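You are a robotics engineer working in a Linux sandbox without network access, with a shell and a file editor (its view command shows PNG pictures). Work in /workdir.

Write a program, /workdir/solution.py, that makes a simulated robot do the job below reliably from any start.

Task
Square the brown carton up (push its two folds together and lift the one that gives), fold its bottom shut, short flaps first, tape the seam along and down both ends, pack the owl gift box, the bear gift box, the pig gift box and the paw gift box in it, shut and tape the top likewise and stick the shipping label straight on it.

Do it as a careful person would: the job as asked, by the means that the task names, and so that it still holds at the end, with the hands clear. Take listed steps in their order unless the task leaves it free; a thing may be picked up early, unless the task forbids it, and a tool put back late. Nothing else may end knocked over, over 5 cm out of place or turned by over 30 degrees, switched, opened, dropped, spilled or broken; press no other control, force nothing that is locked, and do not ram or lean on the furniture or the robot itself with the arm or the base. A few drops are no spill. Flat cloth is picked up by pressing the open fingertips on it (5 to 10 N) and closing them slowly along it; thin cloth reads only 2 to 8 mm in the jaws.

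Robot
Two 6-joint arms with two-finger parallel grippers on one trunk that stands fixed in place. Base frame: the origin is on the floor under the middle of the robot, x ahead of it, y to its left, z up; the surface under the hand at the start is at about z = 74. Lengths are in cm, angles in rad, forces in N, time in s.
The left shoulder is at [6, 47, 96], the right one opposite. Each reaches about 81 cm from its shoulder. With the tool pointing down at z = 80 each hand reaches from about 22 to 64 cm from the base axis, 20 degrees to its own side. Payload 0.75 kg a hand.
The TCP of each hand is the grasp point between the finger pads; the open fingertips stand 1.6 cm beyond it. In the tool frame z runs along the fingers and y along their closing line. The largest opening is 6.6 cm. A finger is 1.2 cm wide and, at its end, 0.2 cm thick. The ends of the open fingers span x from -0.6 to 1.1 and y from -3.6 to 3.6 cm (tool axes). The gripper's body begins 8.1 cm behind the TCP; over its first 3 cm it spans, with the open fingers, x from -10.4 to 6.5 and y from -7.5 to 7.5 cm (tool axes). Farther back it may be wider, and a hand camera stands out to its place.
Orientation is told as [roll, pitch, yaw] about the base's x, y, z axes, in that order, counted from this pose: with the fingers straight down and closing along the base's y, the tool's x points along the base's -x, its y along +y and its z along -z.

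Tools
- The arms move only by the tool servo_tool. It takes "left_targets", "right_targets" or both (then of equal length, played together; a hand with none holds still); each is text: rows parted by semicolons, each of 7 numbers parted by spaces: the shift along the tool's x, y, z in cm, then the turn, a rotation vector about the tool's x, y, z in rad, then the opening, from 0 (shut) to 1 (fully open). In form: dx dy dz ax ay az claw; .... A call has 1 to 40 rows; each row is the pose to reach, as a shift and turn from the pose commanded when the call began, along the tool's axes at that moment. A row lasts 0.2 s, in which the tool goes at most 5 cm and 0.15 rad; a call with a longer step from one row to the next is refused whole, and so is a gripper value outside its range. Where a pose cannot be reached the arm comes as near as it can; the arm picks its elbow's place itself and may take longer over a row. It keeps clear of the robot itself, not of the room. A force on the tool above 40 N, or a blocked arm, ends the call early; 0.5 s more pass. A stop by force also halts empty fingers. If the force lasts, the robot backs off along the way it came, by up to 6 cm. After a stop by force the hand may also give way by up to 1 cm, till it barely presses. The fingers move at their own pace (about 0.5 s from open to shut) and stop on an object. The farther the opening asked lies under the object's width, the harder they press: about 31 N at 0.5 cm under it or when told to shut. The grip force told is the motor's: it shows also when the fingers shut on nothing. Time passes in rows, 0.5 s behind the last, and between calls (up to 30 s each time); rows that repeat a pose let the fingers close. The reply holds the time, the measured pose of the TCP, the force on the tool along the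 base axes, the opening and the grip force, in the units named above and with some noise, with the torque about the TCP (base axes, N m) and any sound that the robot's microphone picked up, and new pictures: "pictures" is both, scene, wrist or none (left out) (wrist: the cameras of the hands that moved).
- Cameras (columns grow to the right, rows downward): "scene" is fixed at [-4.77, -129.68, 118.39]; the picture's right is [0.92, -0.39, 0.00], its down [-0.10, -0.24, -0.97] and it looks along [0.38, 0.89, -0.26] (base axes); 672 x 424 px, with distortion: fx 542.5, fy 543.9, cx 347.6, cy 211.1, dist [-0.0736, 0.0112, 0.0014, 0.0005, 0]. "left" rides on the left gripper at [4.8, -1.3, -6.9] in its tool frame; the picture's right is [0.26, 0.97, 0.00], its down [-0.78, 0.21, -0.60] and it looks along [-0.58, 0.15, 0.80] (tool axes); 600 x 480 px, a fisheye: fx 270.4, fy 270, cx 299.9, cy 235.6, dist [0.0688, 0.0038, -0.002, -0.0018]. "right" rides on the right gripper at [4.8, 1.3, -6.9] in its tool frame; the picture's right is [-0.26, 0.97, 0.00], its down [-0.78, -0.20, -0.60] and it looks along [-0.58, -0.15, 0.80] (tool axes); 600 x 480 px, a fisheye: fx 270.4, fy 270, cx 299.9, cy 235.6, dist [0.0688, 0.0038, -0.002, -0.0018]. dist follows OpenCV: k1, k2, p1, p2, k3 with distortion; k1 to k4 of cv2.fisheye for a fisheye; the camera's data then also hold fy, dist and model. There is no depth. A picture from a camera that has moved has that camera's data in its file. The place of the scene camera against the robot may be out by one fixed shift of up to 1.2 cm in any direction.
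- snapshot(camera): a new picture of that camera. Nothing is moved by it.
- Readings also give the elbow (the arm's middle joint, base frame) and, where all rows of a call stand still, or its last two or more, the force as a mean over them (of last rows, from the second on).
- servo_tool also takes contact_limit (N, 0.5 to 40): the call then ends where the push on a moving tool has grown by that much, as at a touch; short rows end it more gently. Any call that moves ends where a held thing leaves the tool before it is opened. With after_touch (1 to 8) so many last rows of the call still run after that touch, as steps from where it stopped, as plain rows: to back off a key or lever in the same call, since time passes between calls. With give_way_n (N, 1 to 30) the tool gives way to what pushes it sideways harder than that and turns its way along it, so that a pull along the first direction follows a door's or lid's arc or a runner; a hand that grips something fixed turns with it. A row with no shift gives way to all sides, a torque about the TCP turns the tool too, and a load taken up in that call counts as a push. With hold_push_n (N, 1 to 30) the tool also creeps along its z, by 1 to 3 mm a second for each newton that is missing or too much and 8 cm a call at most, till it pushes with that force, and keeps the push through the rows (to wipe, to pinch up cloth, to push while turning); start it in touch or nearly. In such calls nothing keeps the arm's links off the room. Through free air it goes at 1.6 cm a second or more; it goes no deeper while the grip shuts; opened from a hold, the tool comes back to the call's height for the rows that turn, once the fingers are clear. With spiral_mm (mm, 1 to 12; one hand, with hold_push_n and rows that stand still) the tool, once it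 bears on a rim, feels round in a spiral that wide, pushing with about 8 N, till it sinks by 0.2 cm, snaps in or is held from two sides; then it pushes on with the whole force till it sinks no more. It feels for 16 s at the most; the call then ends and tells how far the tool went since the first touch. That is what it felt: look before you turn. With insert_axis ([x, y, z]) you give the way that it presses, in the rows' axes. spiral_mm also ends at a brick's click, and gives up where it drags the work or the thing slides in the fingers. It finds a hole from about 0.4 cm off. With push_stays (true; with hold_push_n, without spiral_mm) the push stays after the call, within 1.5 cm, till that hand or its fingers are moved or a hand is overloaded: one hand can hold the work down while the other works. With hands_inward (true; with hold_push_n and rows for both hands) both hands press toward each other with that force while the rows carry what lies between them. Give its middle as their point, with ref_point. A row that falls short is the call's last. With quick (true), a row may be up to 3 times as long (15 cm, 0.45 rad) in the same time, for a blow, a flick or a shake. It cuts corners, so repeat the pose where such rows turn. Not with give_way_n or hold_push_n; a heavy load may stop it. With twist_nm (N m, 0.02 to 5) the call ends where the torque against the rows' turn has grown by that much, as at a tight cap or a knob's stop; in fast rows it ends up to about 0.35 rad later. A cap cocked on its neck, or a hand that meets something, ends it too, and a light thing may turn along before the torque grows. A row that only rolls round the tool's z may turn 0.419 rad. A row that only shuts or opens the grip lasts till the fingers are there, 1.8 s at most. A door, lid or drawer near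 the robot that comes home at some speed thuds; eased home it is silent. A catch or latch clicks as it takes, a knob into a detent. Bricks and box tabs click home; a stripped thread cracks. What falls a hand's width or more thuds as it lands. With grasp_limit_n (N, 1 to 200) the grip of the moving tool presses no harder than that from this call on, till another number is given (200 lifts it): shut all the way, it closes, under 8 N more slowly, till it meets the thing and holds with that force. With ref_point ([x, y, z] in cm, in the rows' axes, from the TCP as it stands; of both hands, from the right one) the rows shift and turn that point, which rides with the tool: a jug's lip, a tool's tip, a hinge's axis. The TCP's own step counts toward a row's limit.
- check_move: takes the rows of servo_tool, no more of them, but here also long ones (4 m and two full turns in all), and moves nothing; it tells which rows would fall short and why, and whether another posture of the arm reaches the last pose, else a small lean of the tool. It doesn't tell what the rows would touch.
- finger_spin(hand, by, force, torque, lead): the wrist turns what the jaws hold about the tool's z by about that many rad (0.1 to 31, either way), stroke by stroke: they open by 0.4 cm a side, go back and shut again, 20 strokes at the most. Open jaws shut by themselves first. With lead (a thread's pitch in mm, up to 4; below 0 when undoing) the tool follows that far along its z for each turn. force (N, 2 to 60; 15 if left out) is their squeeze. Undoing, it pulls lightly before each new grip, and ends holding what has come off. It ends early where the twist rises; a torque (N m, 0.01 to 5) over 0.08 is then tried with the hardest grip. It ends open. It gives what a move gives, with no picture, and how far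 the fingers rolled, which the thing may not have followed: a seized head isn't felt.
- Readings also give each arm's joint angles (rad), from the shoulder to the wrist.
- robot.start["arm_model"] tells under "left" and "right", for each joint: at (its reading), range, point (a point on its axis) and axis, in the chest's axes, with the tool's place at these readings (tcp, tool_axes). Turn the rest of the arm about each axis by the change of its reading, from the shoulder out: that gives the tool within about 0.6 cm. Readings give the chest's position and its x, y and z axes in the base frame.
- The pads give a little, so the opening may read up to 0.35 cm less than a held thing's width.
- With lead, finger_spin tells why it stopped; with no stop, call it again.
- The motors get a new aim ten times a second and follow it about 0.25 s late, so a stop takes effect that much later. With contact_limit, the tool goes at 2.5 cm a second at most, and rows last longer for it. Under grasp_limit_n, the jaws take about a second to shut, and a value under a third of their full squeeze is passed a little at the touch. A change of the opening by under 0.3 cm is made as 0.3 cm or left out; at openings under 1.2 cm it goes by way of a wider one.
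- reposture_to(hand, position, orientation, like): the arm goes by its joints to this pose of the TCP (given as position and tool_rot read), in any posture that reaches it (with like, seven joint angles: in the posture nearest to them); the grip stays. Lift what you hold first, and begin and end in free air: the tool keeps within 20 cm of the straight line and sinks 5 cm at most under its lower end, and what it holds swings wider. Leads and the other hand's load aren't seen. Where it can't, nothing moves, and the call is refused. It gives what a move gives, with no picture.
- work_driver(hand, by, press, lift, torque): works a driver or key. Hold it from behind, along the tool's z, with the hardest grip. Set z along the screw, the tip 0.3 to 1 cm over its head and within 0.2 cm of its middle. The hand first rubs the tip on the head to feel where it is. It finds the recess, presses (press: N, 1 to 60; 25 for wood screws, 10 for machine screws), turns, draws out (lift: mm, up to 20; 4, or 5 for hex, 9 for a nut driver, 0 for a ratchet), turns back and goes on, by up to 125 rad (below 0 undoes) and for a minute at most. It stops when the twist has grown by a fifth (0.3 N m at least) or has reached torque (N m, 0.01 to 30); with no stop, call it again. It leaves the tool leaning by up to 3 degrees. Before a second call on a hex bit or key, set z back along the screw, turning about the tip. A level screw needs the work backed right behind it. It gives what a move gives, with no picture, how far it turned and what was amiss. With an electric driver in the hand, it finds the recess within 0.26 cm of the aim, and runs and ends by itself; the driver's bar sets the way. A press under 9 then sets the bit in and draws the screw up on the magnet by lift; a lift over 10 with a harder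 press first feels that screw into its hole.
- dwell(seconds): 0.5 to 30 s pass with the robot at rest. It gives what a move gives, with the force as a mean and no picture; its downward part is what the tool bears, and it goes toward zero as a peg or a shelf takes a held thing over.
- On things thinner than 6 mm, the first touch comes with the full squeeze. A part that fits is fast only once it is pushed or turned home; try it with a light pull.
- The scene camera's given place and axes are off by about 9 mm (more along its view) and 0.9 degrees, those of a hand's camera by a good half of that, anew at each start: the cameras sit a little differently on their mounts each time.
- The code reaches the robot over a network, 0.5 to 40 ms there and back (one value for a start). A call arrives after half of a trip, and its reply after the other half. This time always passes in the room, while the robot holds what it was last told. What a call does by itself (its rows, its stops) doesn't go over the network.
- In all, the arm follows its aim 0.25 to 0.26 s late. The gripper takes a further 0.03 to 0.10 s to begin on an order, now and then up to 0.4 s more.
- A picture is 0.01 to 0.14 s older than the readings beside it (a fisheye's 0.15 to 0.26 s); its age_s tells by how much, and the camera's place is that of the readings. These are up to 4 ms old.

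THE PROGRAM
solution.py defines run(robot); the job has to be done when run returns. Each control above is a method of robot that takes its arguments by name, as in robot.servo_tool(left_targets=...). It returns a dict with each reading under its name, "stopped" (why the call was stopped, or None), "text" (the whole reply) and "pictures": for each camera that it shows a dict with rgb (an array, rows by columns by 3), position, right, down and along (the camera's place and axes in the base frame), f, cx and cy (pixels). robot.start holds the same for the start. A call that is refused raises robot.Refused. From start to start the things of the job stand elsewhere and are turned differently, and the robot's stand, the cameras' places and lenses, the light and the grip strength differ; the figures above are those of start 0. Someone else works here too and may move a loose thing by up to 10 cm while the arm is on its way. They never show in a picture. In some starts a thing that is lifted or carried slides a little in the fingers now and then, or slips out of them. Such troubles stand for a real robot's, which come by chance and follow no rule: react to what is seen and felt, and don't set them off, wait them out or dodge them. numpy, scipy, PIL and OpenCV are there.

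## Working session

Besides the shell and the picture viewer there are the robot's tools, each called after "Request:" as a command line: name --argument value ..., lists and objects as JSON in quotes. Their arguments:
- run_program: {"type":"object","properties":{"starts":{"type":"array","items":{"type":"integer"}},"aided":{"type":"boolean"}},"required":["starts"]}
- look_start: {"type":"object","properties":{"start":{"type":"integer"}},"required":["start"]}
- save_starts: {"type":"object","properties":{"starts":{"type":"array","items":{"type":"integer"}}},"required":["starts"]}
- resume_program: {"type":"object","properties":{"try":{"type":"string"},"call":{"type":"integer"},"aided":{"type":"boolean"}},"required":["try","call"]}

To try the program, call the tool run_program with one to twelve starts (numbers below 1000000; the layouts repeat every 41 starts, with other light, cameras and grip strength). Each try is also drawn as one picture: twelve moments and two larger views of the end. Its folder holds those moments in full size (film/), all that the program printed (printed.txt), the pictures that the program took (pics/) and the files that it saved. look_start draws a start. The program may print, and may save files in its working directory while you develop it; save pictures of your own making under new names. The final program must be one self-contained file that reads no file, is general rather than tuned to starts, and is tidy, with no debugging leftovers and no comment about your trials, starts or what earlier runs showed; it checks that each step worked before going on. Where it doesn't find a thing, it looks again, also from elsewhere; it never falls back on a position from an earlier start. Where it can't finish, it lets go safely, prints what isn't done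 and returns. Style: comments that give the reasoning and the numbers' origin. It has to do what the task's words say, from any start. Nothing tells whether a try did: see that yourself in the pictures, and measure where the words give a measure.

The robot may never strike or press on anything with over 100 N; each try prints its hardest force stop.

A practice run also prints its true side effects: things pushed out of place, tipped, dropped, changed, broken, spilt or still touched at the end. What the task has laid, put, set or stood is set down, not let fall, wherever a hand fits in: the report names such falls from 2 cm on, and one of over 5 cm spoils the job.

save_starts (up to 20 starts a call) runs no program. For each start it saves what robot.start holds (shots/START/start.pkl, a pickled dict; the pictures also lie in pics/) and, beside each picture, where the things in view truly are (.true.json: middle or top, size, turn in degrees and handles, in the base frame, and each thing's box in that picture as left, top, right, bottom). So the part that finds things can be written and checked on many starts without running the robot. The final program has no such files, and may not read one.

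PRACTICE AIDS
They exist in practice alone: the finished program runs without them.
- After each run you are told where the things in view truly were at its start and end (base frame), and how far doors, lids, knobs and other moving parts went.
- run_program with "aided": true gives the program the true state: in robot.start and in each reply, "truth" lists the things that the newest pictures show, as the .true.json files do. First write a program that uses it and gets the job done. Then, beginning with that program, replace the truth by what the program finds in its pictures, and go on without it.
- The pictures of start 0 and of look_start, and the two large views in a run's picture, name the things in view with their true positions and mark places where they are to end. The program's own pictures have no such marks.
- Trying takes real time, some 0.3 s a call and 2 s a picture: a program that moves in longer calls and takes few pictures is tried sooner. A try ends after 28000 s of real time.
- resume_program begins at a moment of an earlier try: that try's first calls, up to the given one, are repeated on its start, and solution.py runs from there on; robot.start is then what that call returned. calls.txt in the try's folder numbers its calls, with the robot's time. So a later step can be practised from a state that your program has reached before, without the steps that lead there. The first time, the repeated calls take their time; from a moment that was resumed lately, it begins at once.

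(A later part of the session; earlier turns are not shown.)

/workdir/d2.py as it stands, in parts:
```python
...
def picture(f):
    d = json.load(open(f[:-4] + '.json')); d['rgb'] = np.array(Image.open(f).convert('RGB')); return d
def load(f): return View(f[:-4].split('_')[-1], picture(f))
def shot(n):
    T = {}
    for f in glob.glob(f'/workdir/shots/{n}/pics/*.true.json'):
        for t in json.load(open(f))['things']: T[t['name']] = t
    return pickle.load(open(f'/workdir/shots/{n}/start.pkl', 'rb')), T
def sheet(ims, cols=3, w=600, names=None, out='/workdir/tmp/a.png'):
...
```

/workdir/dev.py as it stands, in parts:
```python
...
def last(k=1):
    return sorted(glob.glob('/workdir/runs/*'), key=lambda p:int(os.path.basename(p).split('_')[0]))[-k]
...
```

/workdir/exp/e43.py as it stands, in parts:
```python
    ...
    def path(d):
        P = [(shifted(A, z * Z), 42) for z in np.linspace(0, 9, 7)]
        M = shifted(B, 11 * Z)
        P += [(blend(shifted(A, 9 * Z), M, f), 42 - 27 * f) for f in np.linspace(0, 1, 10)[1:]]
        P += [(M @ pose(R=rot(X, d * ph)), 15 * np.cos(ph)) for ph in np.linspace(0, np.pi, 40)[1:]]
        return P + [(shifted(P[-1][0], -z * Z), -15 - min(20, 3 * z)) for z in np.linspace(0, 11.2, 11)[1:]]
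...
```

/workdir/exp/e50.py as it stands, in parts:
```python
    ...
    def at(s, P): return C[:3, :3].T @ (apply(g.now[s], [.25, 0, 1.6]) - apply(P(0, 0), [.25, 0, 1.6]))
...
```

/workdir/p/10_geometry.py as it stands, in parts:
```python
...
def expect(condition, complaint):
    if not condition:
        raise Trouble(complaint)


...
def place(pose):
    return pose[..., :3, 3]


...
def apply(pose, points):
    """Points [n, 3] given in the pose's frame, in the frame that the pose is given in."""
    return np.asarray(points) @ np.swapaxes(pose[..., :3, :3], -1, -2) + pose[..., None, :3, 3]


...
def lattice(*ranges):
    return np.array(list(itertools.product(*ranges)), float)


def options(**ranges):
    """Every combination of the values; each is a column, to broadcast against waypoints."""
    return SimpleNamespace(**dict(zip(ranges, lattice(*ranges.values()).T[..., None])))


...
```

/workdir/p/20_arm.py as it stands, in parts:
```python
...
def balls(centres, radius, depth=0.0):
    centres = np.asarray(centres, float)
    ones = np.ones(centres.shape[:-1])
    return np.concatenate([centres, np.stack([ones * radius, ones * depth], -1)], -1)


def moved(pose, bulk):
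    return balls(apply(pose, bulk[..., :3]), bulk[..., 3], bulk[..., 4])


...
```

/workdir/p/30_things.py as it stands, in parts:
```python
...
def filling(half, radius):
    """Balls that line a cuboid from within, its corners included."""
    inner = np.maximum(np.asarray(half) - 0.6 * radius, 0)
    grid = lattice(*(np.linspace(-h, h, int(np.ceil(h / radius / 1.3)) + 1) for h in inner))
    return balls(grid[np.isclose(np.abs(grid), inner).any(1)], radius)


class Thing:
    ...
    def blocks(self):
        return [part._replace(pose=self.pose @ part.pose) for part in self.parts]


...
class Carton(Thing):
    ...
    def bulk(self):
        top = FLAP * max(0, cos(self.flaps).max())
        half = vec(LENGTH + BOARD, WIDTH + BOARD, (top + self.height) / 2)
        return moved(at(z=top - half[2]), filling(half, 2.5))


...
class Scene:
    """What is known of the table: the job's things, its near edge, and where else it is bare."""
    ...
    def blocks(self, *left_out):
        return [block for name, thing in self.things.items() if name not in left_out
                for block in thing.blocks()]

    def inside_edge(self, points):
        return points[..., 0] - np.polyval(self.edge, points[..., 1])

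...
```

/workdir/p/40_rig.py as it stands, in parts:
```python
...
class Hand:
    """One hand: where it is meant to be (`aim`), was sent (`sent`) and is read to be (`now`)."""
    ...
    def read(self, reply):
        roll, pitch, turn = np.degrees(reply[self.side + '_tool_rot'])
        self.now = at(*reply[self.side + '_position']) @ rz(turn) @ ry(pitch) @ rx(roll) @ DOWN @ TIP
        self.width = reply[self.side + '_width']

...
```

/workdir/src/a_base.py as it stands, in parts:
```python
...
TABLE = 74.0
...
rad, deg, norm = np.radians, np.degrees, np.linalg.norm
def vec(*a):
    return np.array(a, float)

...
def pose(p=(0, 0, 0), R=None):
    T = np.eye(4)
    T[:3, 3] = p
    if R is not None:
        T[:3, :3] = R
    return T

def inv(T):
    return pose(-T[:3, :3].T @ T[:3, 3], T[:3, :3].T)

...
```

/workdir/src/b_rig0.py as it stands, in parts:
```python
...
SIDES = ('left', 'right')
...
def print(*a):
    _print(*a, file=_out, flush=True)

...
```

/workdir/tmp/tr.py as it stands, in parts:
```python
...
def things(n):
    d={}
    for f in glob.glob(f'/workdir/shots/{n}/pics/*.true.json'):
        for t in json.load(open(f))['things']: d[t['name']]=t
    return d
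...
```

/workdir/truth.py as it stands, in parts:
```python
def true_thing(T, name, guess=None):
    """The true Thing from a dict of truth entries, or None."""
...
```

View /workdir/tmp/a.png

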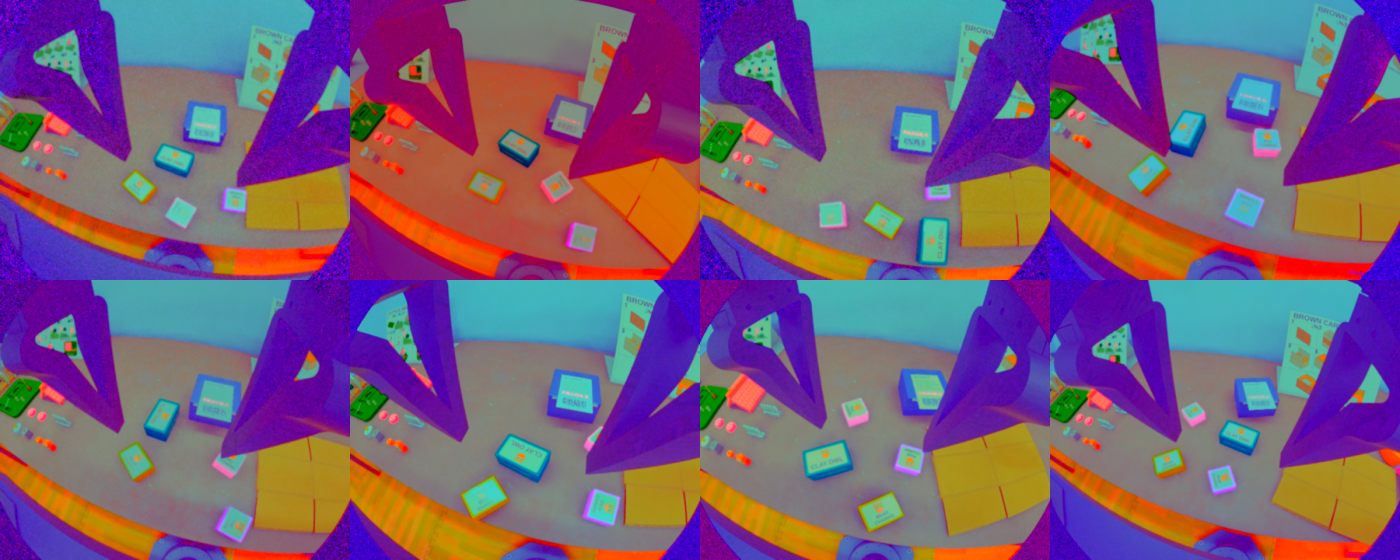

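```bash
cd /workdir/p && cat > 50_view.py <<'EOF'
# ==== Seeing ======================================================================================

class View:
    """One picture and its camera, whose frame has x to the right, y down and z ahead."""

    def __init__(self, camera, picture, arms=NOTHING):
        self.camera, self.rgb = camera, np.asarray(picture['rgb'])
        u, _, vt = np.linalg.svd(np.column_stack([picture[k] for k in ('right', 'down', 'along')]))
        self.pose = at(*picture['position'])
        self.pose[:3, :3] = u @ vt
        self.focal = vec(picture['f'], picture.get('fy', picture['f']))
        self.centre = vec(picture['cx'], picture['cy'])
        # Either kind of lens as a table: a ray's angle from the axis, and its radius in the picture.
        k = vec(*picture.get('dist', [0] * 5))
        if picture.get('model') == 'fisheye':
            self.angles = np.linspace(0, 1.5, 300)
            self.radii = self.angles * np.polyval([*k[::-1], 1], self.angles ** 2)
        else:
            self.angles = np.linspace(0, 0.95, 300)
            self.radii = np.tan(self.angles) * np.polyval([k[1], k[0], 1], np.tan(self.angles) ** 2)
        # Red and blue against green, and brightness. In logarithms, shade changes only the last.
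        r, g, b = np.moveaxis(np.log(cv2.GaussianBlur(np.float32(self.rgb), (0, 0), 0.8) + 8), -1, 0)
        self.colour = np.dstack([r - g, b - g, (r + g + b) / 3])
        self.clear = ~self.hidden_by(arms)

    def project(self, points, pose=None):
        p = apply(inv(self.pose if pose is None else pose), points)
        radius = norm(p[..., :2]) + 1e-9
        scale = np.interp(np.arctan2(radius, p[..., 2]), self.angles, self.radii) / radius
        return p[..., :2] * scale[..., None] * self.focal + self.centre

    def rays(self, pixels):
        """Unit vectors through pixels, in the camera's frame."""
        flat = (pixels - self.centre) / self.focal
        radius = norm(flat)[..., None] + 1e-9
        angle = np.interp(radius, self.radii, self.angles)
        return np.concatenate([flat / radius * np.sin(angle), np.cos(angle)], -1)

    @staticmethod
    def sample(image, pixels):
        """The image's values at these pixels, 0 outside it."""
        flat = np.float32(pixels).reshape(-1, pixels.shape[-2], 2)
        values = cv2.remap(np.asarray(image, np.float32), flat, None, cv2.INTER_LINEAR)
        return values.reshape(pixels.shape[:-1] + image.shape[2:])

    def covered_by(self, bulk):
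        """The pixels that these balls cover."""
        rows, columns = self.rgb.shape[:2]
        rays = self.rays(np.dstack(np.meshgrid(np.arange(2, columns, 4), np.arange(2, rows, 4))))
        centres = apply(inv(self.pose), bulk[:, :3])
        limits = np.sqrt(np.maximum(norm(centres) ** 2 - bulk[:, 3] ** 2, 0))
        return cv2.resize(np.uint8((rays @ centres.T > limits).any(-1)), (columns, rows)) > 0

    def hidden_by(self, arms):
        """The dark pixels where the arms should be, and those beyond the lens's rim."""
        rows, columns = self.rgb.shape[:2]
        distance = norm(arms[:, :3] - place(self.pose))
        arms = balls(arms[:, :3], arms[:, 3] + 0.5 + 0.05 * distance)[distance > arms[:, 3] + 2]
        dark = self.colour[..., 2] < np.percentile(self.colour[..., 2], 70) - 0.55
        rim = self.rays(np.dstack(np.meshgrid(range(columns), range(rows))))[..., 2] < cos(60)
        return ndimage.binary_dilation(self.covered_by(arms) & dark | rim, iterations=5, border_value=1)


def robust_fit(terms, values, guess, scale):
    """Least squares that go on from a guess and leave out the values far from it."""
    for _ in range(8):
        misses = ((values - guess) / scale).reshape(len(values), -1)
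        weights = np.maximum(1 - norm(misses) ** 2, 1e-3)
        factors = np.linalg.lstsq((terms.T * weights).T, (values.T * weights).T, rcond=1e-3)[0]
        guess = terms @ factors
    return factors


def map_table(scene, views):
    """Finds the table's near edge and where foreign things stand on it.

    A cell is bare if any view shows the table's colour there. Lamps of different colours tint the
    table unevenly, so that colour is fitted as a smooth field, to the ground amid the job's things.
    """
    cells = np.dstack([*np.meshgrid(MAP_X, MAP_Y, indexing='ij'), np.full(scene.bare.shape, TABLE)])
    x, y = (cells[..., 0] - 45) / 30, cells[..., 1] / 50
    terms = np.dstack([np.ones_like(x), x, y, x * y / 3, x * x / 3, y * y / 3])
    known = np.vstack([moved(b.pose, filling(b.half + 1, 1.6)) for b in scene.blocks()])
    marks = np.array([place(b.pose) for b in scene.blocks()])
    amid = cv2.fillConvexPoly(np.zeros(x.shape, np.uint8), cv2.convexHull(
        np.int32(2 * (marks[:, [1, 0]] - (MAP_Y[0], MAP_X[0])))), 1) > 0
    near = ndimage.distance_transform_edt(~amid) < 20
    bare, behind, other = (np.zeros(x.shape, bool) for _ in range(3))
    for view in views:
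        pixels = view.project(cells)
        colour = view.sample(cv2.medianBlur(view.colour, 5), pixels)
        clear = view.sample(view.clear, pixels) > 0.99
        covered = view.sample(view.covered_by(known), pixels) > 0
        if view.camera in SIDES:  # a hand's tilt is too uncertain for flat angles
            clear &= norm(cells - place(view.pose)) < 1.7 * (view.pose[2, 3] - TABLE)
        ground = near & clear & ~covered
        if ground.sum() > 1000:
            scale = vec(0.09, 0.13, 0.6)
            off = colour - terms @ robust_fit(terms[ground], colour[ground],
                                              np.median(colour[ground], 0), scale)
            alike = (norm(off / scale) < 1) & (off[..., 2] < 0.35)
            bare |= clear & ~covered & ndimage.binary_opening(alike, iterations=2)
            other |= clear & ~covered & ~alike
            behind |= clear & covered
    patches = ndimage.label(bare | behind | amid)[0]
    bare &= np.isin(patches, patches[amid])
    first = bare.argmax(0)
    rims = [j for j, i in enumerate(first) if other[max(i - 4, 0):i, j].any() and MAP_X[i] < 40]
    expect(len(rims) > 30, 'the near edge of the table is not seen')
    edge = MAP_X[first[rims]]
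    scene.edge = robust_fit(np.vander(MAP_Y[rims], 2), edge, np.percentile(edge, 35), 5.0)
    free = bare | behind | amid | (scene.inside_edge(cells) < 3)
    free = ~ndimage.binary_opening(~free, iterations=2, border_value=1)
    scene.bare = (ndimage.distance_transform_edt(free) - ndimage.distance_transform_edt(~free)) / 2


EOF
cd /workdir; cat >> d2.py <<'EOF'
def start_views(S):
    arms = np.vstack([Hand(s, S).bulk() for s in SIDES])
    return [View(c, S['pictures'][c], arms) for c in ('left', 'right', 'scene')]
def start_scene(n):
    f = f'/workdir/tmp/scene{n}.pkl'
    S, T = shot(n); sc = Scene()
    for k in (*GIFT_SIZES, 'feeder', 'flat'): sc.things[k] = true_thing(T, k)
    if os.path.exists(f):
        G, sc.edge, sc.bare = pickle.load(open(f, 'rb')); sc.things['gun'] = Gun(G); return S, sc
    V = start_views(S); v = V[2]
    # register the scene camera by the true boxes' pixels, then find the gun by its red parts
    red = np.float32((v.colour[..., 0] > .65) & (v.colour[..., 1] > -.35))
    o = options(x=np.arange(20, 62, .7), y=np.arange(-80, -32, .7), a=np.arange(-30, 46, 3))
    P = np.vstack([lattice(np.linspace(-5.7, 6, 9), (-.9, .9), (-1.3, 1.5)), Gun.HUB + place(rz(np.arange(0, 360, 15)) @ at(3.3, 0, 2.8))])
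    G = (at(o.x, o.y, 76.9) @ rz(o.a))[:, 0]
    s = np.concatenate([v.sample(cv2.GaussianBlur(red, (0, 0), 1.5), v.project(apply(g, P))).mean(1) for g in np.array_split(G, 8)])
    sc.things['gun'] = Gun(G[s.argmax()])
    map_table(sc, V)
    pickle.dump((G[s.argmax()], sc.edge, sc.bare), open(f, 'wb'))
    return S, sc
def draw(sc, extra=(), dots=None, k=2):
    im = np.dstack([np.where(sc.bare > 0, 255, 170)] * 3).astype(np.uint8)
    im[MAP_X[:, None] < np.polyval(sc.edge, MAP_Y)] = (200, 220, 255)
    im = cv2.resize(im[::-1, ::-1].copy(), None, fx=k / 2, fy=k / 2, interpolation=cv2.INTER_NEAREST)
    px = lambda P: np.int32(np.c_[(MAP_Y[-1] - P[:, 1]), (MAP_X[-1] - P[:, 0])] * k)
    if dots is not None:
        for p in px(dots): cv2.circle(im, tuple(map(int, p)), 0, (255, 120, 255))
    for col, bl in [((0, 0, 0), sc.blocks())] + [(c, t.blocks()) for c, t in zip([(255, 0, 0), (0, 160, 0), (0, 0, 255), (200, 120, 0)], extra)]:
        for b in bl: cv2.polylines(im, [cv2.convexHull(px(apply(b.pose, lattice(*[(-h, h) for h in b.half]))))], True, col, 1)
    return im
EOF
cat > tmp/m.py <<'EOF'
exec(open('/workdir/d2.py').read())
ims=[]
for n in range(40):
    try: ims.append(draw(start_scene(n)[1])[20:])
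    except Trouble as e: print(n,e); ims.append(ims[0]*0)
sheet(ims,5,300,list(range(40)))
EOF
time python3 tmp/m.py
```

```text
real	0m35.809s
user	0m38.460s
sys	0m3.247s
```

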